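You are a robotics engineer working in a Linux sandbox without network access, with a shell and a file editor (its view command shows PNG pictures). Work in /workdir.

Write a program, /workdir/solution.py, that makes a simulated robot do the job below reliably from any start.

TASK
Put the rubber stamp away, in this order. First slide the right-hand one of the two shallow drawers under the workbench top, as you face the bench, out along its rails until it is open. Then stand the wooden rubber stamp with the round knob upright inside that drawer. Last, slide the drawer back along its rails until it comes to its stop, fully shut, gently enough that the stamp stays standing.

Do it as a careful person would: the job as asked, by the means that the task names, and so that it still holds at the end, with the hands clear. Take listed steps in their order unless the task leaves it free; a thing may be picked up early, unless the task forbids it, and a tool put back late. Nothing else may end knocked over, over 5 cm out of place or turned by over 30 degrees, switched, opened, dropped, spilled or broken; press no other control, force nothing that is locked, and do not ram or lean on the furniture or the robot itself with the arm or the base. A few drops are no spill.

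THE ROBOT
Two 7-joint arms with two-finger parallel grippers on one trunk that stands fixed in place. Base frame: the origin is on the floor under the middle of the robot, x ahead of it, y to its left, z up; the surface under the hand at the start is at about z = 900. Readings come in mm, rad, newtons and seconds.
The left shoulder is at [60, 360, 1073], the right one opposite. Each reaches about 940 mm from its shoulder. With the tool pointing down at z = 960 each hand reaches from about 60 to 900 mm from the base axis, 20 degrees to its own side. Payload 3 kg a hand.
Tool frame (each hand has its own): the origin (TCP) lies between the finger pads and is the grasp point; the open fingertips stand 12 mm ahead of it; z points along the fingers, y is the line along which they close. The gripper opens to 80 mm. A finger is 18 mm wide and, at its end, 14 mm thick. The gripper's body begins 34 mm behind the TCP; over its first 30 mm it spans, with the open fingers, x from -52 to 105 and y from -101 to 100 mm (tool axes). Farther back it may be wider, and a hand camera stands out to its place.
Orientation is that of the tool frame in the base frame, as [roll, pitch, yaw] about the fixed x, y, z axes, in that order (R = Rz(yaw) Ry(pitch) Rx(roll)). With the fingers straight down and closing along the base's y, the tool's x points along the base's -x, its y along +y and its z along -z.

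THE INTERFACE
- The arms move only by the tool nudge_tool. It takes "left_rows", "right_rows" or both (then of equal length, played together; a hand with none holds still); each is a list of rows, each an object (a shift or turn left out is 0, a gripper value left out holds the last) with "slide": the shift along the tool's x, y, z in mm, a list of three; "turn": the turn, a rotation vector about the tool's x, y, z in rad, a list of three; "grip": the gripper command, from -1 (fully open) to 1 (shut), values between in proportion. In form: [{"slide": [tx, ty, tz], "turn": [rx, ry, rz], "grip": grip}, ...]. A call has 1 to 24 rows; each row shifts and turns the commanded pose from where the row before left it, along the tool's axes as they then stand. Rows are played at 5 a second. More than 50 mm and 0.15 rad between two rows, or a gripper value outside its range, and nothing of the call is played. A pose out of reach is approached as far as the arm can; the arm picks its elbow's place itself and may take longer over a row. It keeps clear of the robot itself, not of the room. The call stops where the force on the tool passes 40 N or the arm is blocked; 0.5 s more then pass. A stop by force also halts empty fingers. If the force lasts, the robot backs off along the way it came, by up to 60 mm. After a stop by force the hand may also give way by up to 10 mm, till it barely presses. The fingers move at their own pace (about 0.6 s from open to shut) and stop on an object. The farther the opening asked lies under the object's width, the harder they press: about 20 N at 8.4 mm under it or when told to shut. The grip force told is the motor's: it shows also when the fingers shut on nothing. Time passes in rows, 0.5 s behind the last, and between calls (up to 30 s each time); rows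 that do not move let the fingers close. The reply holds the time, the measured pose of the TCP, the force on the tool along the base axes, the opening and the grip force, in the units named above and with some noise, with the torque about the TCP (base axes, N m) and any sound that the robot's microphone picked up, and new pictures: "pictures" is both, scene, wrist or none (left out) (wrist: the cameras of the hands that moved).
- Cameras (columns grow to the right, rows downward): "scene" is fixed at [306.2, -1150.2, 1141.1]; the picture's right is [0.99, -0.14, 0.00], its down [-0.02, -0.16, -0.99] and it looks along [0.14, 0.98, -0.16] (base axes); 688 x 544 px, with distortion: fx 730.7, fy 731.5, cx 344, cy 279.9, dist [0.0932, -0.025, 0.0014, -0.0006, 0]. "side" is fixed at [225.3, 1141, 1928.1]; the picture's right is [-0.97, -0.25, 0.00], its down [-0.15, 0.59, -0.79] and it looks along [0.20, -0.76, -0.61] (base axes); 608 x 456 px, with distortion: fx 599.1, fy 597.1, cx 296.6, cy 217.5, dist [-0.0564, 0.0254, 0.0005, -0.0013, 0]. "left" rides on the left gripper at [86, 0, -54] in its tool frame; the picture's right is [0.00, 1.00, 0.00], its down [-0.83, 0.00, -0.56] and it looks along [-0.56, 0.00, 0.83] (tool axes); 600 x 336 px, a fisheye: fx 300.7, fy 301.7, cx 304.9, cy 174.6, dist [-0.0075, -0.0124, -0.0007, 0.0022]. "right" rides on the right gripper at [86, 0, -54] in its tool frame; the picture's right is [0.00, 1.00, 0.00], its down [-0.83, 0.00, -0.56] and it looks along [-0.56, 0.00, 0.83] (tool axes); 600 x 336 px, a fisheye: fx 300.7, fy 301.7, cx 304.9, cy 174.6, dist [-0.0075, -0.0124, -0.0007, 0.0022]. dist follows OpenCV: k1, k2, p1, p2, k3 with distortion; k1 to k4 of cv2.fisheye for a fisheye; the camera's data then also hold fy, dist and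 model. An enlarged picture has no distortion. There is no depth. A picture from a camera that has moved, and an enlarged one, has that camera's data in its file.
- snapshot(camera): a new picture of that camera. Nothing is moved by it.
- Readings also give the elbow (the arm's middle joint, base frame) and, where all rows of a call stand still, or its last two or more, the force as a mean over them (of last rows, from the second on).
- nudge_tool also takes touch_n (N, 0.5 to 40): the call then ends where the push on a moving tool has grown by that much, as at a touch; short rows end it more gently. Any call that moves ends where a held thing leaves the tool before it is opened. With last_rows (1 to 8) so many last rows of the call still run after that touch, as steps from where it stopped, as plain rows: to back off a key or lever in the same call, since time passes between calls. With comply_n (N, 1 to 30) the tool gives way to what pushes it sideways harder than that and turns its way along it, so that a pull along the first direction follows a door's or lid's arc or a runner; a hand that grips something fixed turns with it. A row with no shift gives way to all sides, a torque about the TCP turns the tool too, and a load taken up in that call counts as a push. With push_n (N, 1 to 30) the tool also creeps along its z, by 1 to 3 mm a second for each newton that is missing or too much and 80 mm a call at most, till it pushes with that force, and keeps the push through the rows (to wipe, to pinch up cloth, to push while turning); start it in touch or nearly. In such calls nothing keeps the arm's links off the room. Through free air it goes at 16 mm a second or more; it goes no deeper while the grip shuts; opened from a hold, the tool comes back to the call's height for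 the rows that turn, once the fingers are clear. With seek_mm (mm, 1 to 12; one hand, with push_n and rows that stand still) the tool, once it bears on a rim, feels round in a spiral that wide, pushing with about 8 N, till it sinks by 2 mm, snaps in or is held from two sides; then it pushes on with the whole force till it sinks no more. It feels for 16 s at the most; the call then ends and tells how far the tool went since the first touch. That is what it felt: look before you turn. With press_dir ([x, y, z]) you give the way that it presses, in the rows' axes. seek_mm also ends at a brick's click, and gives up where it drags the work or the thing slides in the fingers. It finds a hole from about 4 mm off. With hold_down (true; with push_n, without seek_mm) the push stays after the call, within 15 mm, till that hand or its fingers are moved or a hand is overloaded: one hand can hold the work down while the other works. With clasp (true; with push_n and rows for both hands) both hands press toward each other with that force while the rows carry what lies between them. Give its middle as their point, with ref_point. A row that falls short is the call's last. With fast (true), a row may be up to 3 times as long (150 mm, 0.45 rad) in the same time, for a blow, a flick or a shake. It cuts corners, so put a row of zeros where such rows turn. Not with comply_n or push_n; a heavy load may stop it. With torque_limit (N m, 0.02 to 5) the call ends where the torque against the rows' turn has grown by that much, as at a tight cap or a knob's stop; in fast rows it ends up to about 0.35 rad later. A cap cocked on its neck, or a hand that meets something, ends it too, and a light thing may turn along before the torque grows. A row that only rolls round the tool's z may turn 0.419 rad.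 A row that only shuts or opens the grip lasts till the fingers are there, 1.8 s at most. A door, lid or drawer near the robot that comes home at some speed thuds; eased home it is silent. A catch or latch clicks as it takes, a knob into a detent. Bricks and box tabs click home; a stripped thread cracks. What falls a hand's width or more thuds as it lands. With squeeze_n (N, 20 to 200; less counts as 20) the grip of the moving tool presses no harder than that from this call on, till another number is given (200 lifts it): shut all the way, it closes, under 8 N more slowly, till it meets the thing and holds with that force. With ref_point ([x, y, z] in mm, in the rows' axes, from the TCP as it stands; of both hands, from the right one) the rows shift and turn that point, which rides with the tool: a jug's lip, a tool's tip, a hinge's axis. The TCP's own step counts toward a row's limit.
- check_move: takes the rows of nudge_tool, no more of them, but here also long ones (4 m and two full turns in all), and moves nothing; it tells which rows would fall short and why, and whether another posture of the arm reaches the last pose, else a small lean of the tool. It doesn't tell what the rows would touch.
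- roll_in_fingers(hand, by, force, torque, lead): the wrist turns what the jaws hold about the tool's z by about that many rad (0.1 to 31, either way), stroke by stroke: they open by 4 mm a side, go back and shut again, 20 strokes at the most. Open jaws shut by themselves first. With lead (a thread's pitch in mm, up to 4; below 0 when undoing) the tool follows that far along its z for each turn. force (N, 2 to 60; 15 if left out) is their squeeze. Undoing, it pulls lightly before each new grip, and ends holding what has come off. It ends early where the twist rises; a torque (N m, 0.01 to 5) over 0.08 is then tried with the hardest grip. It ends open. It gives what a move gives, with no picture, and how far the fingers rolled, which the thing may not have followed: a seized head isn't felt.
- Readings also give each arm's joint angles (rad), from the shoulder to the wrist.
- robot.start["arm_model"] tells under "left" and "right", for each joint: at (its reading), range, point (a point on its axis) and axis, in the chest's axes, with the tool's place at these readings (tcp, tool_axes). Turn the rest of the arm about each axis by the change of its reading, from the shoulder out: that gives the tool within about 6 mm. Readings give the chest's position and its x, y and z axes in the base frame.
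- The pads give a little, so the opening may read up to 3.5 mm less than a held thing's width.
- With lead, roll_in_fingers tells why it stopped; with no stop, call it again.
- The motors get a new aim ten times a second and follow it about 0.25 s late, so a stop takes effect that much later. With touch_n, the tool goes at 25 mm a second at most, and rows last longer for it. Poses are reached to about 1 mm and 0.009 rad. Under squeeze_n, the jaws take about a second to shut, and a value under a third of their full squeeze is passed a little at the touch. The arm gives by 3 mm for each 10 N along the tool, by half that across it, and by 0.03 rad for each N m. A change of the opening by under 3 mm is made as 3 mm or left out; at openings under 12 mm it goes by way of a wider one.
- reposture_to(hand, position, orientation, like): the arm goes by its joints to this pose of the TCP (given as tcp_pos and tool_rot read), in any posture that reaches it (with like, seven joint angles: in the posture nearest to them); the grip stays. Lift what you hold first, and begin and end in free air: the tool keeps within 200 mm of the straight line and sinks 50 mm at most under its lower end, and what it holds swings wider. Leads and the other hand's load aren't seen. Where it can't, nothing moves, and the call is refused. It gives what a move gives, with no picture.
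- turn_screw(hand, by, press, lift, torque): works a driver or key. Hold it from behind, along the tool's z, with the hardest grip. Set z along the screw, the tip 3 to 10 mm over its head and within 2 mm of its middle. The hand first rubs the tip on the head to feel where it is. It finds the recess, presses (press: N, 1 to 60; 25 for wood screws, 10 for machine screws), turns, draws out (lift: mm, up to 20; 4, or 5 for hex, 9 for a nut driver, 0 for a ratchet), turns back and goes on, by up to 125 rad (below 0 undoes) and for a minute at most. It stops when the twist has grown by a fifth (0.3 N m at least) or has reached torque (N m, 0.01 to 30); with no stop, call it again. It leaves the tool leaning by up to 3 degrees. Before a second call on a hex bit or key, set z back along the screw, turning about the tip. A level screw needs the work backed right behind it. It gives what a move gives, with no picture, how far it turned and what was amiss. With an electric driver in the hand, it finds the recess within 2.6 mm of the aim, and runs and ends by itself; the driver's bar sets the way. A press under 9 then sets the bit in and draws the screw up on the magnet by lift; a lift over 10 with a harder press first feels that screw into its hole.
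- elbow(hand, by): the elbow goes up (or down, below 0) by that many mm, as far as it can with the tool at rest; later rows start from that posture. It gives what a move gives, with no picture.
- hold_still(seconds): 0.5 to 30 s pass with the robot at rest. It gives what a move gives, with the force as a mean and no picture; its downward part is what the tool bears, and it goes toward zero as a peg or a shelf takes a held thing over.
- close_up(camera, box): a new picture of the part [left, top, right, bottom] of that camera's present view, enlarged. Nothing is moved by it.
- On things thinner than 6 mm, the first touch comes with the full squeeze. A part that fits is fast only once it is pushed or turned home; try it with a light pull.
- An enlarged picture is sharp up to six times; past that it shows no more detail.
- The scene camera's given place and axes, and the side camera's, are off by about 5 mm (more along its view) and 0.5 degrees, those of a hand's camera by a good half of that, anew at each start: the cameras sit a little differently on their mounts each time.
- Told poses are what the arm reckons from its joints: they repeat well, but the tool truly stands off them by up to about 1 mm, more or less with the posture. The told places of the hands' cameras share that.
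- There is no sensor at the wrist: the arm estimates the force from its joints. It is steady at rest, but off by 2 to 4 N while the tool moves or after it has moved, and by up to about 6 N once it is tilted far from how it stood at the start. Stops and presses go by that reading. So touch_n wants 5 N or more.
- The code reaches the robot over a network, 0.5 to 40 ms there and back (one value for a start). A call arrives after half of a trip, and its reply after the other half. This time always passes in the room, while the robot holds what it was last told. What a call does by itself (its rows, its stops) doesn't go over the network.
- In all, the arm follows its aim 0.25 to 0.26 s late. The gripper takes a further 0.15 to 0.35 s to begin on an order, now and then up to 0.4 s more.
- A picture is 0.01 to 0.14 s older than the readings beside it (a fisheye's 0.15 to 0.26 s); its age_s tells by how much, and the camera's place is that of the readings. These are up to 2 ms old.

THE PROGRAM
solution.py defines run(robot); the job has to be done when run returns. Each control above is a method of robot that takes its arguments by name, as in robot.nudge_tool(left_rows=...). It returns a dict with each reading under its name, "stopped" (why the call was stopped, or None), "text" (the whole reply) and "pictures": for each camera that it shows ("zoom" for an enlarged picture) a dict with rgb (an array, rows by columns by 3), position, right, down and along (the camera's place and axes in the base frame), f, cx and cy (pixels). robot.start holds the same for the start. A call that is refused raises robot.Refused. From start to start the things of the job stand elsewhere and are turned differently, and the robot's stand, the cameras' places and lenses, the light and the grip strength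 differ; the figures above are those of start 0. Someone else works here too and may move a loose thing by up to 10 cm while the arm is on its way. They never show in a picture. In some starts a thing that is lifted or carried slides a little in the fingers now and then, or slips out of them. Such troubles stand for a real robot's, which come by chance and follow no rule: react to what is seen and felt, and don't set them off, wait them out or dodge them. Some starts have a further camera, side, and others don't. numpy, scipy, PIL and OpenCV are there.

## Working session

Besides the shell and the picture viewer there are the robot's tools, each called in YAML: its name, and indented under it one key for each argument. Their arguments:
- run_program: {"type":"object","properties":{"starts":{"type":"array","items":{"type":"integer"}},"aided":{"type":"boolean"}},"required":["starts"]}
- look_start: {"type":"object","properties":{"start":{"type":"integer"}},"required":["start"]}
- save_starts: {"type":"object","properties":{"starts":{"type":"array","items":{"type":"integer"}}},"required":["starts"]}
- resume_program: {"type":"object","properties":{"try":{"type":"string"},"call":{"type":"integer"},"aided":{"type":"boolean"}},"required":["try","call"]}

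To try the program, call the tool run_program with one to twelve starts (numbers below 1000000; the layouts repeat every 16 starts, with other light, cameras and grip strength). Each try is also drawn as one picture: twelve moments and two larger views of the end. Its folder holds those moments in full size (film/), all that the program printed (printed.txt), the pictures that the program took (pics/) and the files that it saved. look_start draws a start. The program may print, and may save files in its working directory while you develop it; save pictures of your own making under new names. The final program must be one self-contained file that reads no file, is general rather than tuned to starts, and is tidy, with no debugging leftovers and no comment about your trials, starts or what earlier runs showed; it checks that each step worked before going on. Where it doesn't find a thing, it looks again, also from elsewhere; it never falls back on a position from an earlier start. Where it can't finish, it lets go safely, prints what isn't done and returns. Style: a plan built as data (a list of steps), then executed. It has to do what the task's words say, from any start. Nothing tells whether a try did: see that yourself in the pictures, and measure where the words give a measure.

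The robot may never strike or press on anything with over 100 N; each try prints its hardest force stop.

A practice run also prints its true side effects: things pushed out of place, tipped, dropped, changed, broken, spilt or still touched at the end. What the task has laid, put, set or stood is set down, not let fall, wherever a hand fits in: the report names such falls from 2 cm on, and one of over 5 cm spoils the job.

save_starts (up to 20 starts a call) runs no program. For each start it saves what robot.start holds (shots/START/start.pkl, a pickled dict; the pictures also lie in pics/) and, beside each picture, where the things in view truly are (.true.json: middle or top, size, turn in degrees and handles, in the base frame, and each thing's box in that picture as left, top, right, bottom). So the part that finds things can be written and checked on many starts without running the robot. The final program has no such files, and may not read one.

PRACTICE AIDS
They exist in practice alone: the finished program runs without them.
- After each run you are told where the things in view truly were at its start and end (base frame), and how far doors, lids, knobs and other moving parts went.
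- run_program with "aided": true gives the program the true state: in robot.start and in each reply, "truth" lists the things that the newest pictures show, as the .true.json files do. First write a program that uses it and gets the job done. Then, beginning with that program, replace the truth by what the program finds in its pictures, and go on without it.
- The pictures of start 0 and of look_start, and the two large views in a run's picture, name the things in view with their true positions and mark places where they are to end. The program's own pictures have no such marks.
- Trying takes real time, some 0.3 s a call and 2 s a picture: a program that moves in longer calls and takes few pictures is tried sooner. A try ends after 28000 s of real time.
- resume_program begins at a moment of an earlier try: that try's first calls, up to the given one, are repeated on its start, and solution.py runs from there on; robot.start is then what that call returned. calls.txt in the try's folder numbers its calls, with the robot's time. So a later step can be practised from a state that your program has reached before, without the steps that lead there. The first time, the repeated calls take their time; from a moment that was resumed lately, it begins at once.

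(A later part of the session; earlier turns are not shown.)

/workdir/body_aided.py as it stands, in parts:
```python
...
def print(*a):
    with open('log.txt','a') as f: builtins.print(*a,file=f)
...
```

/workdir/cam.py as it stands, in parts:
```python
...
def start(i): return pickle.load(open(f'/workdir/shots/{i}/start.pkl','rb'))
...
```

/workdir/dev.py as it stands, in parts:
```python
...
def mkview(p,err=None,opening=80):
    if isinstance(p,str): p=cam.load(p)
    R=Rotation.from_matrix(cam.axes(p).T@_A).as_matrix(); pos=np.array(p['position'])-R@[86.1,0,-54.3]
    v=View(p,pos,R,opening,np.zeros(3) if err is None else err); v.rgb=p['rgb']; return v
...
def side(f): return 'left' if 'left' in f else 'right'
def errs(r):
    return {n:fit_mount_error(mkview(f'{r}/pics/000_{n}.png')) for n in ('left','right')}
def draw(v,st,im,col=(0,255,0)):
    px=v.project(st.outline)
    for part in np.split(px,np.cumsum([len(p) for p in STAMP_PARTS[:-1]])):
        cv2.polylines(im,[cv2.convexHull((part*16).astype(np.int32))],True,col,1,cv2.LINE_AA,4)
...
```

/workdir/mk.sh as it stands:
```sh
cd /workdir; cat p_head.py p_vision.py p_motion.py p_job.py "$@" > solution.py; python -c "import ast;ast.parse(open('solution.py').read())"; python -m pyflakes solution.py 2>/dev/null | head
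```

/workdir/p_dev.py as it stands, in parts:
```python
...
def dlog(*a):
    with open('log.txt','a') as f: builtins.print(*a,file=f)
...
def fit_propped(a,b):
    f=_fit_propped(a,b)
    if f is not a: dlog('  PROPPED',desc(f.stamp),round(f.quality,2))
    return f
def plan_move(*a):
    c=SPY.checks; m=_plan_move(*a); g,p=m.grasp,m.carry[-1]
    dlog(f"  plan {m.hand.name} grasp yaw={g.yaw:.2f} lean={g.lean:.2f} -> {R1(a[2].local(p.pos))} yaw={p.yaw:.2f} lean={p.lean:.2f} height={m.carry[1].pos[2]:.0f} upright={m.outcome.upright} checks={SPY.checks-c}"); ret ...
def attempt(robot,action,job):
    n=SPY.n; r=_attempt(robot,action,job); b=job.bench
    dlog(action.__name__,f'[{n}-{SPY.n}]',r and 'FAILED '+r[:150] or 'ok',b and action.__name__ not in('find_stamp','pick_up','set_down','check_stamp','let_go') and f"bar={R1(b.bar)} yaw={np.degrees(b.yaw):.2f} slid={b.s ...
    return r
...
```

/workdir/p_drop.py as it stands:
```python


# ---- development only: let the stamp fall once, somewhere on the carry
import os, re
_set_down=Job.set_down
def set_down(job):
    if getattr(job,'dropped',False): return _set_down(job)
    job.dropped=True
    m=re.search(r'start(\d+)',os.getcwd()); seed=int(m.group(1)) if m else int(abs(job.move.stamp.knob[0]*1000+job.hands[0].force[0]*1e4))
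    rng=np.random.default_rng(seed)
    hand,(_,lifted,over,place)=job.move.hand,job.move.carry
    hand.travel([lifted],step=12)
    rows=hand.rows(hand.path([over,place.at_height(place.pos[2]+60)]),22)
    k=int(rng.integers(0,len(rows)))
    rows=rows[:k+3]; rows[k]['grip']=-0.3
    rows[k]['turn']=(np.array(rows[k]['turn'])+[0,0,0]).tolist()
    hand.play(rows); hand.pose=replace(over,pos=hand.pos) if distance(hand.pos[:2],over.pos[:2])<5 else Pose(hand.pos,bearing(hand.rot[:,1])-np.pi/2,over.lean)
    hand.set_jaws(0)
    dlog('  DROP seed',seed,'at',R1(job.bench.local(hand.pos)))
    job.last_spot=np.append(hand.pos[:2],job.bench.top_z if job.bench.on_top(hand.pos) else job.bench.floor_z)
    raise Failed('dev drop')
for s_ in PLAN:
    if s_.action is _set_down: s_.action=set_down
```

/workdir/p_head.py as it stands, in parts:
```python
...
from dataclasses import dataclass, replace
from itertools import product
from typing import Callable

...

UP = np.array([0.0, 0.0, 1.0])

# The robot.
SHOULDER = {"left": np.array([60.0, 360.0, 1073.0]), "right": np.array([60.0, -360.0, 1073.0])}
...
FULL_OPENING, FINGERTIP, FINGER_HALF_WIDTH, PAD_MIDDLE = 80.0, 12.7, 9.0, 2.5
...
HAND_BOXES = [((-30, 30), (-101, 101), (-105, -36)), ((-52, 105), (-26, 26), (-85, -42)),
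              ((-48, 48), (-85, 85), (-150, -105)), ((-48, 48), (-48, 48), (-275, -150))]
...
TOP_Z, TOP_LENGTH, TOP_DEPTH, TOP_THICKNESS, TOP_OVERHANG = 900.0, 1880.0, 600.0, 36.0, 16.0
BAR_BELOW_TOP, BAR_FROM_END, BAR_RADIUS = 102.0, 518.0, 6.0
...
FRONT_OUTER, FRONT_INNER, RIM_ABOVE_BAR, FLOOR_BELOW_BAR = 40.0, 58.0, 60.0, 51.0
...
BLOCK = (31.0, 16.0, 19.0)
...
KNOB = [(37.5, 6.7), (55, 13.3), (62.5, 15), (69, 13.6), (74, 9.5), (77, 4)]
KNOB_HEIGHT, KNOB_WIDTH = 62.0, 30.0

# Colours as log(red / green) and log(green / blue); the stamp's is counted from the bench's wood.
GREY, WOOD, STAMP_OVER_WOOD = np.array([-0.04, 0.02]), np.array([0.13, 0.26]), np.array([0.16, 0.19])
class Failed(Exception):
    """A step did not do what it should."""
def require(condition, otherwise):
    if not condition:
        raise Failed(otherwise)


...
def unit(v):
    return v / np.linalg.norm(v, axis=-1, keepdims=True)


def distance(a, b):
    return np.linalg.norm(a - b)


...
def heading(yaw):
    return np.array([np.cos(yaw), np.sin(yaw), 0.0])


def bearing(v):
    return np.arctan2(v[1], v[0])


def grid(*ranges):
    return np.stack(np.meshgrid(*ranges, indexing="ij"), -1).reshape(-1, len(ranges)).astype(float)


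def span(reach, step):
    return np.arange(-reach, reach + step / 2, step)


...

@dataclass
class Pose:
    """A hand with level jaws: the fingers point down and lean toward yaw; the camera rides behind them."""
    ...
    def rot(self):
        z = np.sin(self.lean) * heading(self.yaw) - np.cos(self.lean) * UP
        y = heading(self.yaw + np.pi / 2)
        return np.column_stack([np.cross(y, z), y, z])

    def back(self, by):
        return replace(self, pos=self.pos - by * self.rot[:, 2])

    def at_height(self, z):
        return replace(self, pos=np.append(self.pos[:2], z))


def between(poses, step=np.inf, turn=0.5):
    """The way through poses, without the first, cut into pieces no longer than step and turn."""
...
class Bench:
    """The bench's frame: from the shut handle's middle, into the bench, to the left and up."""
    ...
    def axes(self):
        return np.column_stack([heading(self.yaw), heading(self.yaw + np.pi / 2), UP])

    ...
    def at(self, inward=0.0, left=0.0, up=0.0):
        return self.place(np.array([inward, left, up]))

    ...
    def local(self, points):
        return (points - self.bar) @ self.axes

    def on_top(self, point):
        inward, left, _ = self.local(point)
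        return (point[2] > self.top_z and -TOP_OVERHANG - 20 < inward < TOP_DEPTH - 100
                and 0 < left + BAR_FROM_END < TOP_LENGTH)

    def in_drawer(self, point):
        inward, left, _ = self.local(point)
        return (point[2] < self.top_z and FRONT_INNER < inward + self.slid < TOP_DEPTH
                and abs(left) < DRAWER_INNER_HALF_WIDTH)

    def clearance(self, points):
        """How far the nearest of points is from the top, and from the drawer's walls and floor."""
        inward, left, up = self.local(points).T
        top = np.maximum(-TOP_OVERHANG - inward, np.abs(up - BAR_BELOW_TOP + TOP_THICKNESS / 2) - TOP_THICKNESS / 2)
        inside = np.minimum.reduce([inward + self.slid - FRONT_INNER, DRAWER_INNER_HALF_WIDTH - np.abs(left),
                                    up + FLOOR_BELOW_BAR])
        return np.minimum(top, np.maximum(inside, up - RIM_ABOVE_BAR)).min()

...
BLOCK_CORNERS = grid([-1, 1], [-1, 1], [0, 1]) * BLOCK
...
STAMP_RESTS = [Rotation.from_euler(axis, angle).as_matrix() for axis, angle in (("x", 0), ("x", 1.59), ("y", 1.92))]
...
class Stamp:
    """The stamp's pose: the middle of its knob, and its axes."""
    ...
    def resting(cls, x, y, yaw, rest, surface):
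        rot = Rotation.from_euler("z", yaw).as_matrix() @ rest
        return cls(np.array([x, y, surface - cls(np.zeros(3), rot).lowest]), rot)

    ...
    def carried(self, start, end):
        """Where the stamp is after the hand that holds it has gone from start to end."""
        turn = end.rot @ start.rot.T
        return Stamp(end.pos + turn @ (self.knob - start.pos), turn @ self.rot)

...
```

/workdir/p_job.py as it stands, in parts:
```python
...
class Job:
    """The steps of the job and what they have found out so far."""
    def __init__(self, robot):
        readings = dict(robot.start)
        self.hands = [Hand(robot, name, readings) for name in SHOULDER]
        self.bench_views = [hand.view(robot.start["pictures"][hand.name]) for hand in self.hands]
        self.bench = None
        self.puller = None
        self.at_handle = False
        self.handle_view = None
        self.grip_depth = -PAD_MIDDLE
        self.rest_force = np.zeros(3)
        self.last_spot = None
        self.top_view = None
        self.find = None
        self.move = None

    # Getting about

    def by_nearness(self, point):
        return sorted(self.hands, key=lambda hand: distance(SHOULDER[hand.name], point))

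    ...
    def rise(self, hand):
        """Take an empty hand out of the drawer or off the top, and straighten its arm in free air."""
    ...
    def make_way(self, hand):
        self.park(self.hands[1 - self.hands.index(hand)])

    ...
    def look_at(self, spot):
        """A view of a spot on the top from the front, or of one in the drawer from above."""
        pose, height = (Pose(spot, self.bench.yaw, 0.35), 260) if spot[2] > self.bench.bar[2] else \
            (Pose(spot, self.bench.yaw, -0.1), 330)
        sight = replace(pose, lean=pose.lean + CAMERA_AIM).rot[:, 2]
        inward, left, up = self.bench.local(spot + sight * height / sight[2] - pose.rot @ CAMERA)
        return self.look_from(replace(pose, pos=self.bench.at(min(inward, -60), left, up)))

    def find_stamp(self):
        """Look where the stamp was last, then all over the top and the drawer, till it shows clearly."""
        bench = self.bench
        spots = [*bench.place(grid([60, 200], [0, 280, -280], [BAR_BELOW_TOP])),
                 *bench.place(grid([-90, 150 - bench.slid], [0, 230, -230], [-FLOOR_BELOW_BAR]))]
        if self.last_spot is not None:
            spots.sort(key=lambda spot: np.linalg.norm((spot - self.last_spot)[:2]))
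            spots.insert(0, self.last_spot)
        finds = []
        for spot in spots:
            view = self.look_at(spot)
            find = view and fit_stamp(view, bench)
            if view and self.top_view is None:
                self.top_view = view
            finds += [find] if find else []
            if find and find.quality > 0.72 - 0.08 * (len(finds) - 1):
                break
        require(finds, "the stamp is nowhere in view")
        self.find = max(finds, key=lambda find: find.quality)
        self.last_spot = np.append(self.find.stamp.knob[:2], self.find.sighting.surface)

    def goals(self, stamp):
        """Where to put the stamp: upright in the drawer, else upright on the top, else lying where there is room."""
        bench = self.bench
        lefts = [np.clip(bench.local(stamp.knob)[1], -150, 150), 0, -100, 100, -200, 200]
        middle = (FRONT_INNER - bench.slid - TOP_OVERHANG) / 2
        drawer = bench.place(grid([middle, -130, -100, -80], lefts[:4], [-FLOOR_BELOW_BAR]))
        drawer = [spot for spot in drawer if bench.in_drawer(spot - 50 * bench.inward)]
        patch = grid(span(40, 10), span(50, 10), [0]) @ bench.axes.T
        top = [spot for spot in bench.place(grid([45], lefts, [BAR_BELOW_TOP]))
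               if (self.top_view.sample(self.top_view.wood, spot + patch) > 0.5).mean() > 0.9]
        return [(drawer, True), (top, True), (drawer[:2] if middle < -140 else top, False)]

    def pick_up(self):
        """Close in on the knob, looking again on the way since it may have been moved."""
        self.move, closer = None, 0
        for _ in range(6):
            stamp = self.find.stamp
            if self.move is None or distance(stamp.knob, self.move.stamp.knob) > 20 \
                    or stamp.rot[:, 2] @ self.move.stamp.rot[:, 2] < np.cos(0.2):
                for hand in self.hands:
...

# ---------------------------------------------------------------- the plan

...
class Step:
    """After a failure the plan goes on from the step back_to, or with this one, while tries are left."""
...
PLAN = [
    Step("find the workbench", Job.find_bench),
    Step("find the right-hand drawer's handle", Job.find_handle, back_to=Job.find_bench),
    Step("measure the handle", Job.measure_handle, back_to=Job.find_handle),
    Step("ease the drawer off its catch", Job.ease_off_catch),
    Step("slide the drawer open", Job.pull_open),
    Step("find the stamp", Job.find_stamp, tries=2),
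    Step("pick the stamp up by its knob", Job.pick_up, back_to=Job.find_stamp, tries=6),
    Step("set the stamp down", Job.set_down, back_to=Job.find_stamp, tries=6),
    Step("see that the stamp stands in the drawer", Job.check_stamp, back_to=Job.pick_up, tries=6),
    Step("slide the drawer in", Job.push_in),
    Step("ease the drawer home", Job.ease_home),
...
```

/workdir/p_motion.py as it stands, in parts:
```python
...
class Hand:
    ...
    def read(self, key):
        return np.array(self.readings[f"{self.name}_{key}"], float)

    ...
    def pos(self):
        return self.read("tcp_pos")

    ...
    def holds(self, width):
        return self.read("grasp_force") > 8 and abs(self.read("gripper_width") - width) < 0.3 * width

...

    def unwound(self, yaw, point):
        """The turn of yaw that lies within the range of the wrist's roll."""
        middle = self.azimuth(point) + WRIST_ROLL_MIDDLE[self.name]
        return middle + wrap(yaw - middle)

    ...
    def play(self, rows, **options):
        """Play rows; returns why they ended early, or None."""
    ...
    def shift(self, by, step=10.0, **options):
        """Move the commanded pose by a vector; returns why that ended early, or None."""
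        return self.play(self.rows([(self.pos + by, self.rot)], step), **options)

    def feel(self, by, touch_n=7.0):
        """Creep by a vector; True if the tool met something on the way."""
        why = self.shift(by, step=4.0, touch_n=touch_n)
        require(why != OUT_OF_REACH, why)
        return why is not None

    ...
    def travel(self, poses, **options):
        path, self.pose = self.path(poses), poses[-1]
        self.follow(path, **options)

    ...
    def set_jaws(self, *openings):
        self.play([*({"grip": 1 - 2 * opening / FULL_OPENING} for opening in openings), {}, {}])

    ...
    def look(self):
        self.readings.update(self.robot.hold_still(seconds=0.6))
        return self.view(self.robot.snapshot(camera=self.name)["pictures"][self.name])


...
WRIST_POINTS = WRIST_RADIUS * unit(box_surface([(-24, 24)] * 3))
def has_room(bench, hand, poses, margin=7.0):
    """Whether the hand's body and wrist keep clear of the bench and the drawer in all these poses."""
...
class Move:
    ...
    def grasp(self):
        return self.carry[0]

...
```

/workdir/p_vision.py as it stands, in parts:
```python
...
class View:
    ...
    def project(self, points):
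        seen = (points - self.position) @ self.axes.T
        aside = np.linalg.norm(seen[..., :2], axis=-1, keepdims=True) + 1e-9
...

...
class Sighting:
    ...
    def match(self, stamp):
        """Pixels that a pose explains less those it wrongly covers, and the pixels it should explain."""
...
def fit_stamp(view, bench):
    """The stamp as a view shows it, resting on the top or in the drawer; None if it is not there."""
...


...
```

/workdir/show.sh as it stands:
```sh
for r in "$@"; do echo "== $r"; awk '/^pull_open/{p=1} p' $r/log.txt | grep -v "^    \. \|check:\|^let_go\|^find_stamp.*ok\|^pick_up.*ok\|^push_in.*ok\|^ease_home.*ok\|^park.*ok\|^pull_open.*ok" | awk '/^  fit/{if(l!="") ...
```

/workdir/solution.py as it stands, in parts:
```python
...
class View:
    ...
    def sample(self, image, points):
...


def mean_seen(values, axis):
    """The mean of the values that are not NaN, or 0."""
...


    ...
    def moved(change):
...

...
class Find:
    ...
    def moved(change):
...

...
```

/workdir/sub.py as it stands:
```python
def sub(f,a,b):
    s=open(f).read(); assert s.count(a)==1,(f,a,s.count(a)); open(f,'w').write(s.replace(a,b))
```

resume_program:
  try: "runs/013_start52"
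  call: 82
  aided: true

```text
start 52: the program ran to its end; ended at 267 s after 100 calls; force stops 0; side effects: stamp tipped; picture: runs/014_start52/film.png
truly, at the start (base frame, mm): right dispatch bench drawer middle [845.0, 91.0, 778.0], slid to 0.0 (shut 0.0, open 415.0); rubber stamp middle [846.0, 276.0, 939.0], turned -33.0 degrees; stock card middle [738.0, 300.0, 900.0], turned -85.0 degrees; stock card middle [748.0, 460.0, 900.0], turned -90.0 degrees; desk fan vanes middle [901.0, -270.0, 1165.0], turned to 0.0 degrees (shut 0.0, open 180.0); boxed bulb middle [778.0, 620.0, 957.0], turned -77.0 degrees
truly, at the end (base frame, mm): right dispatch bench drawer middle [430.0, 91.0, 778.0], slid to 414.8 (shut 0.0, open 415.0); rubber stamp middle [514.0, 227.0, 763.0], turned -152.0 degrees; right dispatch bench drawer inside top [532.0, 91.0, 747.0], turned -90.0 degrees; stock card middle [738.0, 300.0, 900.0], turned -85.0 degrees; stock card middle [748.0, 460.0, 900.0], turned -90.0 degrees
truly, parts that move: right dispatch bench drawer slides from 0 (shut) to 415 (open) mm: 0 at the start, 0 to 415 on the way, 414.8 at the end; desk fan vanes turns from 0 (shut) to 180 (open) degrees: 0 at the start, 0 to 0 on the way, 0 at the end; ink pad lid turns from 0 (shut) to 180 (open) degrees: 180 at the start, 180 to 180 on the way, 180 at the end; desk fan speed dial turns from 0 (shut) to 120 (open) degrees: 0 at the start, 0 to 0 on the way, 0 at the end; right open carton flap turns from 0 (shut) to 150 (open) degrees: 118 at the start, 118 to 118 on the way, 118 at the end; front open carton flap turns from 0 (shut) to 150 (open) degrees: 135 at the start, 135 to 135 on the way, 135 at the end
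```

```bash
cd /workdir && cut -c1-150 runs/014_start52/log.txt | sed -e 's/q=\[[^]]*\]//' | head -50
```

```text
    . 5 nudge l t=141.2 p=[330.4, 227.5, 1015.0] F=[0.3, -0.6, 2.3] w=79.8 g=0.0  
  fit 7 mid=[360.9, 228.1, 762.6] tilt=91 q=0.47 | true ([362.0, 227.0, 763.0], 89) err=[1.1, 1.1, 0.5]
    . 9 nudge l t=144.3 p=[370.5, 327.2, 1014.4] F=[0.9, -1.1, 1.6] w=79.8 g=0.0  
  fit 11 mid=[360.5, 226.5, 762.6] tilt=91 q=0.63 | true ([362.0, 227.0, 763.0], 89) err=[1.5, -0.5, 0.5]
    . 13 nudge l t=148.1 p=[370.6, 95.5, 1015.7] F=[0.2, 0.1, 1.2] w=79.8 g=0.0  
  fit 15 mid=[359.2, 230.9, 762.6] tilt=91 q=0.48 | true ([362.0, 227.0, 763.0], 89) err=[2.7, 3.9, 0.7]
    . 17 nudge l t=151.8 p=[545.8, 325.8, 1014.8] F=[0.3, -1.6, 1.5] w=79.8 g=0.0  
  fit 19 None | true ([362.0, 227.0, 763.0], 89) None
    . 21 nudge l t=155.2 p=[544.1, 95.5, 1014.8] F=[0.2, -0.6, 1.1] w=79.8 g=0.0  
  fit 23 None | true ([362.0, 227.0, 763.0], 89) None
    . 24 nudge l t=159.0 p=[331.3, 420.5, 1199.6] F=[1.4, -1.9, -0.3] w=79.8 g=0.0  
    . 26 nudge r t=161.4 p=[369.6, -134.0, 1014.3] F=[0.7, -1.6, 2.5] w=80.0 g=0.1  
  fit 28 mid=[359.9, 234.4, 762.6] tilt=91 q=0.56 | true ([362.0, 227.0, 763.0], 89) err=[2.1, 7.4, 0.6]
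block [-317.7, 155.7, -18.6] knob [-292.1, 110.5, -35.8]
room False False
    . 29 nudge l t=164.6 p=[331.6, 420.4, 1200.0] F=[1.8, 0.6, 0.9] w=0.0 g=24.8  
    . 30 nudge l t=170.0 p=[340.3, 275.6, 1097.2] F=[0.6, -0.6, 1.8] w=0.0 g=24.6  
    . 31 nudge l t=172.8 p=[342.8, 252.3, 814.3] F=[0.0, -0.3, 2.3] w=0.0 g=25.7  
    . 32 nudge l t=174.9 p=[342.8, 252.5, 791.6] F=[0.2, -1.2, 3.8] w=0.0 g=24.8  ['stopped in row 8 (left ha
touch True
    . 33 nudge l t=175.9 p=[343.0, 252.4, 791.5] F=[-1.9, -0.1, 11.7] w=0.0 g=25.4  
    . 35 nudge l t=179.3 p=[392.8, 251.7, 791.6] F=[0.0, -0.2, 11.3] w=0.0 g=24.7  
    . 36 nudge l t=180.4 p=[392.5, 252.4, 819.2] F=[0.2, 0.5, 1.9] w=0.0 g=24.8  
    . 37 nudge l t=182.2 p=[392.4, 252.1, 819.2] F=[-0.4, 0.5, 2.1] w=80.0 g=0.1  
    . 38 nudge r t=184.3 p=[329.5, -419.6, 1200.5] F=[-0.1, 0.9, -0.4] w=80.0 g=0.0  
    . 39 nudge l t=186.7 p=[473.4, 253.2, 1098.4] F=[0.4, -0.5, 1.6] w=80.0 g=0.0  
    . 40 repos l t=191.3 p=[473.7, 252.4, 1097.6] F=[1.6, -1.2, 1.7] w=80.0 g=0.1  
    . 41 nudge l t=192.5 p=[473.7, 252.3, 1097.7] F=[1.3, -1.1, 1.7] w=80.0 g=0.0  
    . 43 nudge l t=194.2 p=[342.4, 206.5, 1014.6] F=[0.3, 0.0, 2.6] w=80.0 g=0.1  
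  fit 45 mid=[411.9, 228.0, 762.6] tilt=91 q=0.55 | true ([413.0, 227.0, 763.0], 89) err=[1.1, 1.0, 0.5]
    . 47 nudge l t=197.4 p=[371.2, 95.4, 1015.3] F=[0.5, -0.9, 2.5] w=80.0 g=0.1  
  fit 49 mid=[410.0, 230.3, 762.6] tilt=91 q=0.46 | true ([413.0, 227.0, 763.0], 89) err=[3.0, 3.3, 0.7]
    . 51 nudge l t=201.0 p=[371.1, 326.8, 1014.7] F=[1.8, -1.1, 2.0] w=80.0 g=0.1  
  fit 53 mid=[412.1, 227.3, 762.6] tilt=91 q=0.69 | true ([413.0, 227.0, 763.0], 89) err=[0.8, 0.3, 0.5]
block [-265.3, 156.9, -18.6] knob [-241.1, 110.9, -35.8]
room False True
    . 54 nudge l t=204.4 p=[371.1, 326.6, 1014.2] F=[0.8, 0.0, 1.2] w=0.0 g=20.7  
    . 55 nudge l t=209.8 p=[394.1, 263.3, 1071.0] F=[1.0, 0.2, 1.7] w=0.0 g=20.5  
    . 56 nudge l t=212.6 p=[398.1, 253.0, 811.6] F=[0.6, 0.3, 2.2] w=0.0 g=20.7  
    . 57 nudge l t=214.8 p=[398.3, 252.7, 789.5] F=[0.8, 0.8, 1.4] w=0.0 g=20.6  ['stopped in row 8 (left hand)
touch True
    . 58 nudge l t=215.7 p=[398.4, 252.6, 789.4] F=[-0.8, 0.8, 8.4] w=0.0 g=20.7  
    . 60 nudge l t=219.2 p=[449.2, 252.0, 789.3] F=[-1.2, 0.6, 6.3] w=0.0 g=21.1  
    . 61 nudge l t=220.3 p=[449.0, 252.3, 816.7] F=[0.6, -0.7, 0.2] w=0.0 g=20.4  
    . 62 nudge l t=222.2 p=[449.1, 252.2, 816.7] F=[0.5, -0.7, 0.4] w=80.0 g=0.0  
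    . 63 nudge l t=224.3 p=[472.6, 252.0, 1099.2] F=[1.5, 0.7, 2.1] w=80.0 g=0.1  
    . 64 repos l t=228.8 p=[474.0, 252.5, 1098.0] F=[0.9, -0.3, 1.8] w=80.0 g=0.1  
    . 65 nudge l t=230.0 p=[474.0, 252.5, 1098.1] F=[0.9, -0.2, 2.0] w=80.0 g=0.1  
    . 67 nudge l t=231.5 p=[393.1, 206.7, 1015.0] F=[0.2, -1.5, 1.2] w=80.0 g=0.1  
  fit 69 mid=[462.7, 227.3, 762.6] tilt=91 q=0.54 | true ([464.0, 226.0, 763.0], 89) err=[1.2, 1.3, 0.5]
```

```bash
cd /workdir && cat dev.py | head -50; ls runs/014_start52/pics | grep png | tr '\n' ' '
```

```text
import glob,re,json,cv2,numpy as np
import cam
exec(open('/workdir/p_head.py').read()+open('/workdir/p_vision.py').read())
np.set_printoptions(precision=2,suppress=True,linewidth=200)
_a=np.arcsin(0.562); _A=np.array([[0,1,0],[-np.cos(_a),0,-np.sin(_a)],[-np.sin(_a),0,np.cos(_a)]])
def mkview(p,err=None,opening=80):
    if isinstance(p,str): p=cam.load(p)
    R=Rotation.from_matrix(cam.axes(p).T@_A).as_matrix(); pos=np.array(p['position'])-R@[86.1,0,-54.3]
    v=View(p,pos,R,opening,np.zeros(3) if err is None else err); v.rgb=p['rgb']; return v
def true_bench(s):
    T=cam.truth(s%16); d=[t for n,t in T.items() if 'drawer' in n][0]; return Bench(np.array(d['handles'][0]),np.arctan2(-d['axis'][1],-d['axis'][0]))
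def true_stamp(s):
    T=cam.truth(s%16); return [t for n,t in T.items() if 'stamp' in n][0]
def pics(r): return sorted(glob.glob(r+'/pics/*_left.png')+glob.glob(r+'/pics/*_right.png'))
def side(f): return 'left' if 'left' in f else 'right'
def errs(r):
    return {n:fit_mount_error(mkview(f'{r}/pics/000_{n}.png')) for n in ('left','right')}
def draw(v,st,im,col=(0,255,0)):
    px=v.project(st.outline)
    for part in np.split(px,np.cumsum([len(p) for p in STAMP_PARTS[:-1]])):
        cv2.polylines(im,[cv2.convexHull((part*16).astype(np.int32))],True,col,1,cv2.LINE_AA,4)
RUNS=sorted(glob.glob('/workdir/runs/009_*'))+['/workdir/runs/008_start13','/workdir/runs/008_start15']
def num(r): return int(r.split('start')[-1])
103_left.png 105_left.png 106_right.png 111_left.png 115_left.png 119_left.png 124_left.png 128_left.png 134_right.png 154_left.png 158_left.png 163_left.png 181_left.png 185_left.png 189_left.png 206_left.png 210_left.png 214_left.png 
```

```bash
cd /workdir && cat > t16.py <<'E'
from dev import *
r='runs/014_start52'; e=errs('runs/013_start52'); print(e)
b=Bench(np.array([663.9,96.,798.]),0.,414.)
tiles=[]
for f in ['111_left','115_left','119_left','134_right','154_left','163_left']:
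    v=mkview(f'{r}/pics/{f}.png',e[side(f)]); fd=fit_stamp(v,b)
    if not fd: continue
    c=v.project(fd.stamp.knob-23*fd.stamp.rot[:,2]).astype(int); s=50
    im=v.rgb[:,:,::-1].copy(); ev=cv2.cvtColor(((v.stamp+1)*127).astype(np.uint8),cv2.COLOR_GRAY2BGR); draw(v,fd.stamp,ev)
    crop=lambda a:cv2.resize(cv2.getRectSubPix(a,(2*s,2*s),tuple(map(float,c))),(210,210),interpolation=cv2.INTER_CUBIC)
    tiles.append(np.vstack([crop(im),crop(ev),cv2.resize(im,(210,118))])); print(f,round(fd.quality,2),fd.sighting.area,fd.sighting.match(fd.stamp))
cv2.imwrite('v/a.jpg',np.hstack(tiles))
E
python t16.py
```

```text
{'left': array([1.63, 3.2 , 3.06]), 'right': array([-0.72, -1.23,  0.96])}
111_left 0.47 892 (np.float64(621.5216491976935), np.float64(1317.6231372549018))
115_left 0.63 854 (np.float64(965.3852023462812), np.float64(1540.7247058823527))
119_left 0.48 1063 (np.float64(694.8798835351243), np.float64(1444.9058823529413))
134_right 0.54 697 (np.float64(481.6461743226697), np.float64(899.7074509803921))
154_left 0.54 829 (np.float64(680.0786831729287), np.float64(1256.2470588235294))
163_left 0.68 717 (np.float64(1005.4825482741516), np.float64(1476.9639215686275))
```

View /workdir/v/a.jpg

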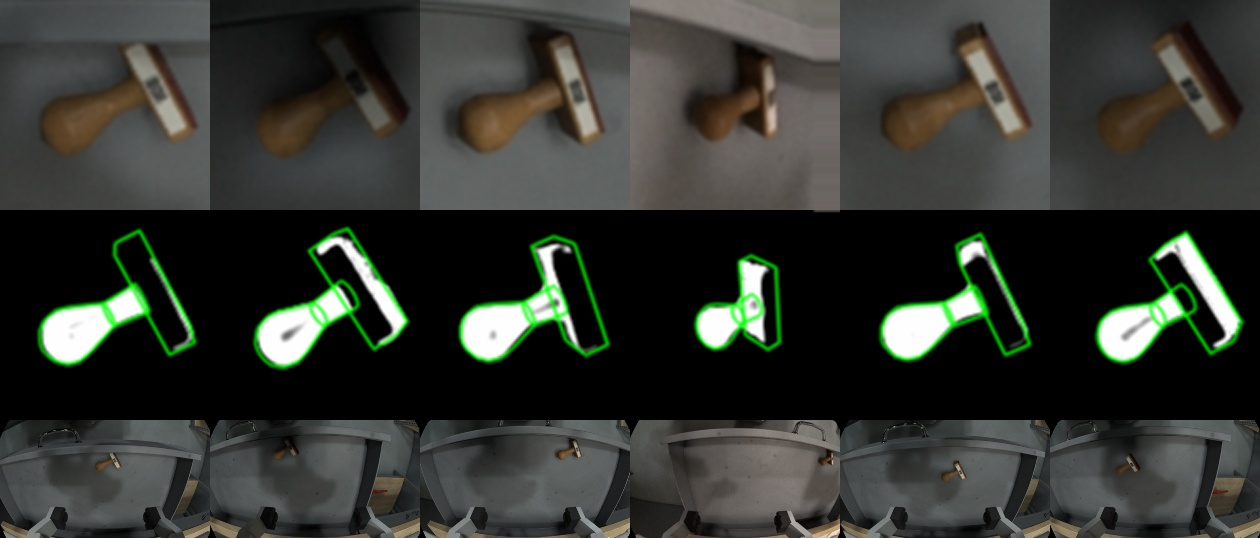

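```bash
cd /workdir && mkdir -p old && cp p_*.py old/ && python - <<'E'
s=open('p_motion.py').read()
head=s[:s.index('@dataclass\nclass Move:')]
new='''def clears_block(hold, stamp):
    """Whether the hand's body keeps off the stamp's block."""
    block = (stamp.place(BLOCK * grid(span(1, 0.5), [-1, 0, 1], [0, 1])) - hold.pos) @ hold.rot
    return not any(((block > low - 3) & (block < high + 3)).all(1).any() for low, high in np.swapaxes(HAND_BOXES, 1, 2))


def grasps(hand, stamp, bench):
    """Ways to take the knob, each with its cost; a lying stamp is taken across its length."""
    azimuth = hand.azimuth(stamp.knob)
    stretch = hand.stretch(stamp.knob) + 0.5 * (bench.top_z + KNOB_HEIGHT - stamp.knob[2])
    easy_lean = np.interp(stretch, [640, 760, 870], [0, 0.35, 0.73])
    if stamp.upright:
        yaws = [*(azimuth + span(1.5, 0.5)), *(bench.yaw + QUARTER_TURNS)]
        leans = [easy_lean, *span(0.5, 0.25), -0.73, 0.73]
    else:
        yaws, leans = bearing(stamp.rot[:, 2]) + np.array([0, np.pi]), [-0.7, -0.55, *span(0.4, 0.2)]
    for yaw, lean in product(yaws, leans):
        above_surface = stamp.knob[2] - stamp.lowest - 2 - FINGER_HALF_WIDTH * abs(np.sin(lean))
        depth = min(above_surface / np.cos(lean) - FINGERTIP, 4.0)
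        pose = Pose(stamp.knob, hand.unwound(yaw, stamp.knob), lean).back(-depth)
        off = pose.yaw - azimuth
        yield np.hypot(lean * np.cos(off) - easy_lean, lean * np.sin(off)) + 0.3 * abs(off), pose


def presses(hand, stamp, bench):
    """Ways to bring shut fingertips just over the block or the knob of a lying stamp, each with its cost."""
    spots = stamp.place(grid([0, -20, 20], [0], [BLOCK[2] / 2]))
    spots[:, 2] = stamp.place(BLOCK_CORNERS)[:, 2].max()
    for rank, spot in enumerate([] if stamp.upright else [*spots, stamp.knob + KNOB_WIDTH / 2 * UP]):
        for yaw, lean in product(bench.yaw + QUARTER_TURNS, [-1.1, -0.7, -0.35, 0, 0.35, 0.65]):
            pose = Pose(spot + 4 * UP, hand.unwound(yaw, spot), lean)
            pose.pos -= pose.rot @ [FINGER_HALF_WIDTH * np.sign(lean), 0, FINGERTIP]
            yield 0.2 * rank + abs(lean) + 0.3 * abs(pose.yaw - hand.azimuth(spot)), pose


def way_in(hand, hold, bench):
    """A way to the hold, along the fingers or from straight above, that has room and is in reach; or None."""
    for near in (hold.back(APPROACH), hold.shifted(APPROACH * UP)):
        inward, left, _ = bench.local(near.pos)
        way = [replace(hold, pos=bench.at(min(inward, -120), left, 330)), near, hold]
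        if has_room(bench, hand, between(way, step=20)) and hand.can_follow(hand.path(way)):
            return way
    return None


def placements(hand, stamp, grasp, bench, spots, stand):
    """Hand poses that put the held stamp on one of the spots, stood up or as it is, the easiest first."""
    tilt = np.arctan2(stamp.rot[:, 2] @ heading(grasp.yaw), stamp.rot[2, 2])
    lean = grasp.lean + tilt - np.sign(tilt) * min(abs(tilt), 0.15) if stand else grasp.lean
    options = []
    for rank, spot in enumerate(spots):
        azimuth = hand.azimuth(spot)
        for yaw in (azimuth, *(bench.yaw + np.arange(8) * np.pi / 4)):
            pose = Pose(spot, hand.unwound(yaw, spot), lean)
            pose = pose.at_height(2 * spot[2] - stamp.carried(grasp, pose).lowest)
            body_over_top = spot[2] > bench.bar[2] and abs(lean) > 0.8 and pose.rot[:, 2] @ bench.inward < 0.4
            outstretched = max(0, pose.rot[:, 2] @ heading(azimuth) - 0.3)
            if not body_over_top:
                options.append((0.1 * rank + 0.3 * abs(pose.yaw - azimuth) + 3 * outstretched, pose))
    return (pose for _, pose in sorted(options, key=itemgetter(0)) if has_room(bench, hand, [pose]))


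def lifts(hand, stamp, grasp, bench, spots, stand):
    """For the easiest placements, the lowest way there on which the hand and the stamp have room."""
    for place in islice(placements(hand, stamp, grasp, bench, spots, stand), 8):
        for surface, slant in product((bench.floor_z, bench.top_z), (0, 1)):
            height = surface + KNOB_HEIGHT + 45
            lifted = grasp.back(slant * (height - grasp.pos[2]) / np.cos(grasp.lean)).at_height(height)
            carry = [grasp, lifted, place.at_height(height), place]
            way = between(carry, step=25, turn=0.2)
            block = np.vstack([stamp.carried(grasp, pose).place(BLOCK_CORNERS) for pose in way])
            if (height > max(grasp.pos[2], place.pos[2]) + 30 and bench.clearance(block + 12 * UP) > 6
                    and has_room(bench, hand, way)):
                yield carry
                break


def drags(hand, stamp, press, bench, spot):
    """Ways to draw a stamp over the drawer's floor to a spot, or part of the way there."""
    for part in (1, 0.6, 0.35):
        carry = [press, press.shifted(part * (spot - stamp.knob) * [1, 1, 0])]
        if bench.in_drawer(stamp.knob) and has_room(bench, hand, between(carry, step=25)):
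            yield carry


@dataclass
class Move:
    """One go at the stamp: the hand's way in, which ends at its hold, and its way from there with the stamp."""
    hand: Hand
    stamp: Stamp
    way_in: list
    carry: list

    @property
    def hold(self):
        return self.carry[0]

    @property
    def drags(self):
        return len(self.carry) == 2

    def short_of_hold(self, gap):
        return self.hold.shifted(gap * unit(self.way_in[1].pos - self.way_in[2].pos))

    def aim_at(self, stamp):
        self.carry[:2] = [pose.shifted(stamp.knob - self.stamp.knob) for pose in self.carry[:2]]
        self.stamp = stamp


def plan_move(hands, stamp, bench, holds, carries, blocked):
    """The easiest move that has room and is in reach, by none of the holds that were found blocked; or None."""
    options = [(cost + hand.stretch(stamp.knob) / 300, hand, hold)
               for hand in hands for cost, hold in holds(hand, stamp, bench)]
    for _, hand, hold in sorted(options, key=itemgetter(0)):
        tried = any(distance(hold.pos, other.pos) < 25 and distance(hold.rot, other.rot) < 0.4 for other in blocked)
        if tried or not clears_block(hold, stamp) or not has_room(bench, hand, [hold]):
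            continue
        way = None
        for carry in carries(hand, stamp, hold, bench):
            way = way or way_in(hand, hold, bench)
            if way is None:
                break
            if hand.can_follow(hand.path(way + carry[1:])):
                return Move(hand, stamp, way, carry)
    return None
'''
open('p_motion.py','w').write(head+new)
from sub import sub
sub('p_motion.py','''    def unwound(self''','''    def stretch(self, point):
        return np.linalg.norm((point - SHOULDER[self.name])[:2])

    def unwound(self''')
sub('p_head.py','from itertools import product\n','from functools import partial\nfrom itertools import islice, product\nfrom operator import itemgetter\n')
sub('p_head.py','''    def back(self, by):
        return replace(self, pos=self.pos - by * self.rot[:, 2])
''','''    def shifted(self, by):
        return replace(self, pos=self.pos + by)

    def back(self, by):
        return self.shifted(-by * self.rot[:, 2])
''')
sub('p_head.py','UP = np.array([0.0, 0.0, 1.0])\n','UP = np.array([0.0, 0.0, 1.0])\nQUARTER_TURNS = np.arange(4) * np.pi / 2\n')
sub('p_head.py','KNOB_HEIGHT, KNOB_WIDTH = 62.0, 30.0\n','KNOB_HEIGHT, KNOB_WIDTH = 62.0, 30.0\nAPPROACH = 110.0\n')

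s=open('p_job.py').read()
a=s.index('    def find_stamp(self):'); b=s.index('# ---------------------------------------------------------------- the plan')
s=s[:a]+'''    def find_stamp(self):
        """Unless its pose is known, look where the stamp was last, then all over the top and the drawer."""
        if self.find:
            return
        bench = self.bench
        spots = [*bench.place(grid([60, 200], [0, 280, -280], [BAR_BELOW_TOP])),
                 *bench.place(grid([-90, 150 - bench.slid], [0, 230, -230], [-FLOOR_BELOW_BAR]))]
        if self.last_spot is not None:
            spots.append(self.last_spot)
        finds = []
        while spots and not any(find.quality > 0.8 - 0.1 * len(finds) for find in finds):
            if self.last_spot is not None:
                spots.sort(key=partial(distance, self.last_spot))
            view = self.look_at(spots.pop(0))
            self.top_view = self.top_view or view
            find = view and fit_stamp(view, bench)
            if find:
                finds.append(find)
                self.last_spot = bench.under(find.stamp.knob)
        require(finds, "the stamp is nowhere in view")
        self.find = max(finds, key=lambda find: find.quality)

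    def choose_move(self):
        """Stand the stamp in the drawer; failing that, bring it to where it can be taken better next time."""
        bench, stamp = self.bench, self.find.stamp
        lefts = [np.clip(bench.local(stamp.knob)[1], -150, 150), 0, -100, 100, -200, 200]
        middle = (FRONT_INNER - bench.slid - TOP_OVERHANG) / 2
        drawer = [spot for spot in bench.place(grid([middle, -130, -100, -80], lefts[:4], [-FLOOR_BELOW_BAR]))
                  if bench.in_drawer(spot - 50 * bench.inward)]
        patch = grid(span(40, 10), span(50, 10), [0]) @ bench.axes.T
        top = [spot for spot in bench.place(grid([45], lefts, [BAR_BELOW_TOP]))
               if (self.top_view.sample(self.top_view.wood, spot + patch) > 0.5).mean() > 0.9]
        choices = [(grasps, partial(lifts, spots=drawer, stand=True)), (grasps, partial(lifts, spots=top, stand=True))]
        if distance(bench.under(stamp.knob), drawer[0]) > 40:
            choices.append((presses, partial(drags, spot=drawer[0])))
        choices.append((grasps, partial(lifts, spots=drawer[:2] if middle < -140 else top, stand=False)))
        for hand in self.hands:
            self.rise(hand)
        self.make_way(self.by_nearness(stamp.knob)[0])
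        moves = (plan_move(self.hands, stamp, bench, holds, carries, self.blocked) for holds, carries in choices)
        self.move = next(filter(None, moves), None)
        if self.move is None:
            self.find = None
            raise Failed("the stamp is where no hand can take it")

    def close_in(self):
        """Approach the stamp, looking again on the way since it may have been moved."""
        move, hand = self.move, self.move.hand
        self.make_way(hand)
        hand.travel(move.way_in[:1])
        for gap, step in ((APPROACH, 40), (60, 20)):
            hand.travel([move.short_of_hold(gap)], step=step)
            earlier, self.find = self.find, fit_stamp(hand.look(), self.bench)
            require(self.find, "the stamp is no longer where it was")
            self.find = fit_propped(self.find, earlier)
            stamp = self.find.stamp
            require(distance(stamp.knob, move.stamp.knob) < 20 and stamp.rot[:, 2] @ move.stamp.rot[:, 2] > 0.98,
                    "the stamp is not as it seemed from farther off")
            move.aim_at(stamp)
            require(has_room(self.bench, hand, move.carry[:2], margin=2), "the hand has too little room")
        self.find = None
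        if move.drags:
            hand.set_jaws(0)
        hand.travel([move.short_of_hold(45)], step=20)
        hand.feel(move.hold.pos - hand.pos, touch_n=8)
        if distance(hand.pos, move.hold.pos) > (12 if move.drags else 5):
            self.blocked.append(move.hold)
            raise Failed("something is in the way of the hand")

    def drag(self):
        hand, (start, end) = self.move.hand, self.move.carry
        rows = [{}] * 8 + hand.rows([(hand.pos + end.pos - start.pos, hand.rot)], step=10)
        hand.play(rows, push_n=9, press_dir=(-UP @ hand.rot).tolist())
        hand.shift(12 * UP)
        self.last_spot = self.bench.under(hand.pos)

    def pick_up(self):
        hand = self.move.hand
        view = hand.look()
        require(mean_seen(view.sample(view.stamp, self.move.stamp.knob + 0.15 * WRIST_POINTS), 0) > 0.3,
                "the knob is not between the fingers")
        hand.set_jaws(0)
        require(hand.holds(KNOB_WIDTH), "the fingers missed the knob")

    def set_down(self):
        """Carry the stamp, lower it till it touches, and let go."""
        hand, (_, lifted, over, place) = self.move.hand, self.move.carry
        try:
            hand.travel([lifted], step=12)
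            hand.travel([over], step=25)
            hand.travel([place.shifted(35 * UP)], step=20)
            touched = hand.feel(-50 * UP, touch_n=6)
        finally:
            self.last_spot = self.bench.under(hand.pos)
        require(hand.holds(KNOB_WIDTH), "the stamp slipped out of the fingers")
        require(touched, "the stamp met nothing to stand on")
        hand.set_jaws(FULL_OPENING)

    def move_stamp(self):
        if self.move.drags:
            self.drag()
        else:
            self.pick_up()
            self.set_down()

    def check_stamp(self):
        self.find_stamp()
        stamp = self.find.stamp
        require(stamp.upright and self.bench.in_drawer(stamp.knob), "it does not stand there yet")


'''+s[b:]
open('p_job.py','w').write(s)
sub('p_job.py','''    Step("pick the stamp up by its knob", Job.pick_up, back_to=Job.find_stamp, tries=6),
    Step("set the stamp down", Job.set_down, back_to=Job.find_stamp, tries=6),
    Step("see that the stamp stands in the drawer", Job.check_stamp, back_to=Job.pick_up, tries=6),
''','''    Step("choose how to take the stamp", Job.choose_move, back_to=Job.find_stamp, tries=2),
    Step("bring the hand to the stamp", Job.close_in, back_to=Job.find_stamp, tries=10),
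    Step("move the stamp", Job.move_stamp, back_to=Job.find_stamp, tries=8),
    Step("see the stamp standing in the drawer", Job.check_stamp, back_to=Job.find_stamp, tries=8),
''')
sub('p_job.py','        self.move = None\n\n','        self.move = None\n        self.blocked = []\n\n')
sub('p_head.py','''    def clearance(self, points):''','''    def under(self, point):
        """The spot on the top, or else on the drawer's floor, that lies under a point."""
        return np.append(point[:2], self.top_z if self.on_top(point) else self.floor_z)

    def clearance(self, points):''')
sub('p_dev.py','''    c=SPY.checks; m=_plan_move(*a); g,p=m.grasp,m.carry[-1]
    dlog(f"  plan {m.hand.name} grasp''','''    c=SPY.checks; m=_plan_move(*a)
    if m is None: dlog('  noplan',SPY.checks-c); return m
    g,p=m.hold,m.carry[-1]
    dlog(f"  plan {m.hand.name} {'DRAG' if m.drags else 'grasp'}''')
sub('p_dev.py','upright={m.outcome.upright}','upright={m.stamp.carried(g,p).upright}')
sub('p_dev.py',"'pick_up','set_down',","'choose_move','close_in','move_stamp',")
sub('p_drop.py','''for s_ in PLAN:
    if s_.action is _set_down: s_.action=set_down''','Job.set_down=set_down')
E
sed -i 's/\\|^pick_up.\*ok/\\|^close_in.*ok\\|^choose.*ok/' show.sh
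sh mk.sh
cat > t17.py <<'E'
import sys,time
exec(open('solution.py').read())
class FH(Hand):
    def __init__(s,n): s.name=n
    def can_follow(s,p): return True
    def path(s,p): return p
hands=[FH('left'),FH('right')]
slid=float(sys.argv[1]); bench=Bench(np.array([664.,91,798]),0.,slid)
def outcome(stamp):
    lefts=[np.clip(bench.local(stamp.knob)[1],-150,150),0]
    middle=(FRONT_INNER-slid-16)/2
    drawer=[s for s in bench.place(grid([middle,-130,-100,-80],lefts,[-51])) if bench.in_drawer(s-50*bench.inward)]
    top=list(bench.place(grid([45],lefts,[102])))
    for ch,h,c in (('S',grasps,partial(lifts,spots=drawer,stand=True)),('T',grasps,partial(lifts,spots=top,stand=True)),('d',presses,partial(drags,spot=drawer[0])),('h',grasps,partial(lifts,spots=drawer[:2] if middle<-140 else top,stand=False))):
        if plan_move(hands,stamp,bench,h,c,[]): return ch
    return '.'
from multiprocessing import Pool
def row(a):
    rest,left,inw=a; out=''
    for yaw in (np.arange(8)*np.pi/4+0.1 if rest else [0]):
        st=Stamp.resting(0,0,yaw,STAMP_RESTS[rest],747.); mid=st.knob-23*st.rot[:,2]; st.knob[:2]+=bench.at(inw,left)[:2]-mid[:2]
        out+='#' if bench.clearance(st.outline+20*UP)<-3 else outcome(st)
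    return out
inws=[x for x in (10,-15,-40,-70,-100,-130,-186,-250,-280,-310,-330) if x>58-slid+20]
with Pool(4) as P:
    cols=[(0,0),(0,330),(1,0),(1,290),(1,345),(2,0),(2,330)]
    R=P.map(row,[(r,l,i) for i in inws for r,l in cols])
print(cols)
for k,i in enumerate(inws): print(f'{i:5}',*R[k*len(cols):(k+1)*len(cols)])
E
nproc; time python t17.py 414
```

```text
2
[(0, 0), (0, 330), (1, 0), (1, 290), (1, 345), (2, 0), (2, 330)]
   10 . . .ddd.... ...d.... ........ dd.....d ........
  -15 . . dddddddd ..ddd..d ........ dddddddd ........
  -40 S . ddddddSd d.dddd.d ........ ddddSddd ........
  -70 S . dddddSSS dddddddS ........ dddSSTdd dd...T.d
 -100 S . dddddSSS dddddddS .ddd.... dddSSSdd dddddTdd
 -130 S S STdTSSSS SddddddS dddddddd ddSSSSdd dddddTdd
 -186 S S SSSSSSSS SSdddddS Sddddddd SSSSSSSS ddddddSd
 -250 S S SSSSdddd SSdddddd Sddddddd SSddddTS ddddddTd
 -280 S . dSSSdddd dSdddddd .....d.d STdddddS dddddddd
 -310 S . ddSddddd dddddddd ........ Sddddddd dddddddd
 -330 # # ####d### ####d### ####.### ##d##dd# ##d##dd#
real	0m10.222s
user	0m19.159s
sys	0m0.102s
```

```bash
cd /workdir && python - <<'E'
from sub import sub
sub('p_head.py','QUARTER_TURNS = np.arange(4) * np.pi / 2','ALL_ROUND = np.arange(8) * np.pi / 4')
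sub('p_motion.py','product(bench.yaw + QUARTER_TURNS,','product(bench.yaw + ALL_ROUND,')
sub('p_motion.py','*(bench.yaw + QUARTER_TURNS)]','*(bench.yaw + ALL_ROUND)]')
sub('p_motion.py','*(bench.yaw + np.arange(8) * np.pi / 4))','*(bench.yaw + ALL_ROUND))')
E
sh mk.sh; python t17.py 414; python t17.py 236
```

```text
[(0, 0), (0, 330), (1, 0), (1, 290), (1, 345), (2, 0), (2, 330)]
   10 . . .ddd.... ...d.... ........ dd.....d ........
  -15 . . dddddddd .dddd..d ........ dddddddd ........
  -40 S . ddddddSd dddddddd ..ddd..d ddddSddd ....dd..
  -70 S . dddddSSS dddddddS d..ddd.d dddSSTdd dd..dTdd
 -100 S . dddddSSS dddddddS dddddddd dddSSSdd dddddTdd
 -130 S S STdTSSSS SddddddS dddddddd ddSSSSdd dddddTdd
 -186 S S SSSSSSSS SSdddddS Sddddddd SSSSSSSS ddddddSd
 -250 S S SSSSdddd SSdddddd Sddddddd SSddddTS ddddddTd
 -280 S . dSSSdddd dSdddddd ...d.d.d STdddddS dddddddd
 -310 S . ddSddddd dddddddd ........ Sddddddd dddddddd
 -330 # # ####d### ####d### ####.### ##d##dd# ##d##dd#
[(0, 0), (0, 330), (1, 0), (1, 290), (1, 345), (2, 0), (2, 330)]
   10 . . ........ ........ ........ ........ ........
  -15 . . ........ ........ ........ ........ ........
  -40 . . ........ ........ ........ ......d. ........
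  -70 . . ........ ........ ........ dd.ddd.d dd.....d
 -100 S . ........ ........ ........ dddddddd dddd.ddd
 -130 T . ........ ........ ........ dddddddd dddddddd
```

```bash
cd /workdir && sh mk.sh p_dev.py p_drop.py
```

```text
(no output)
```

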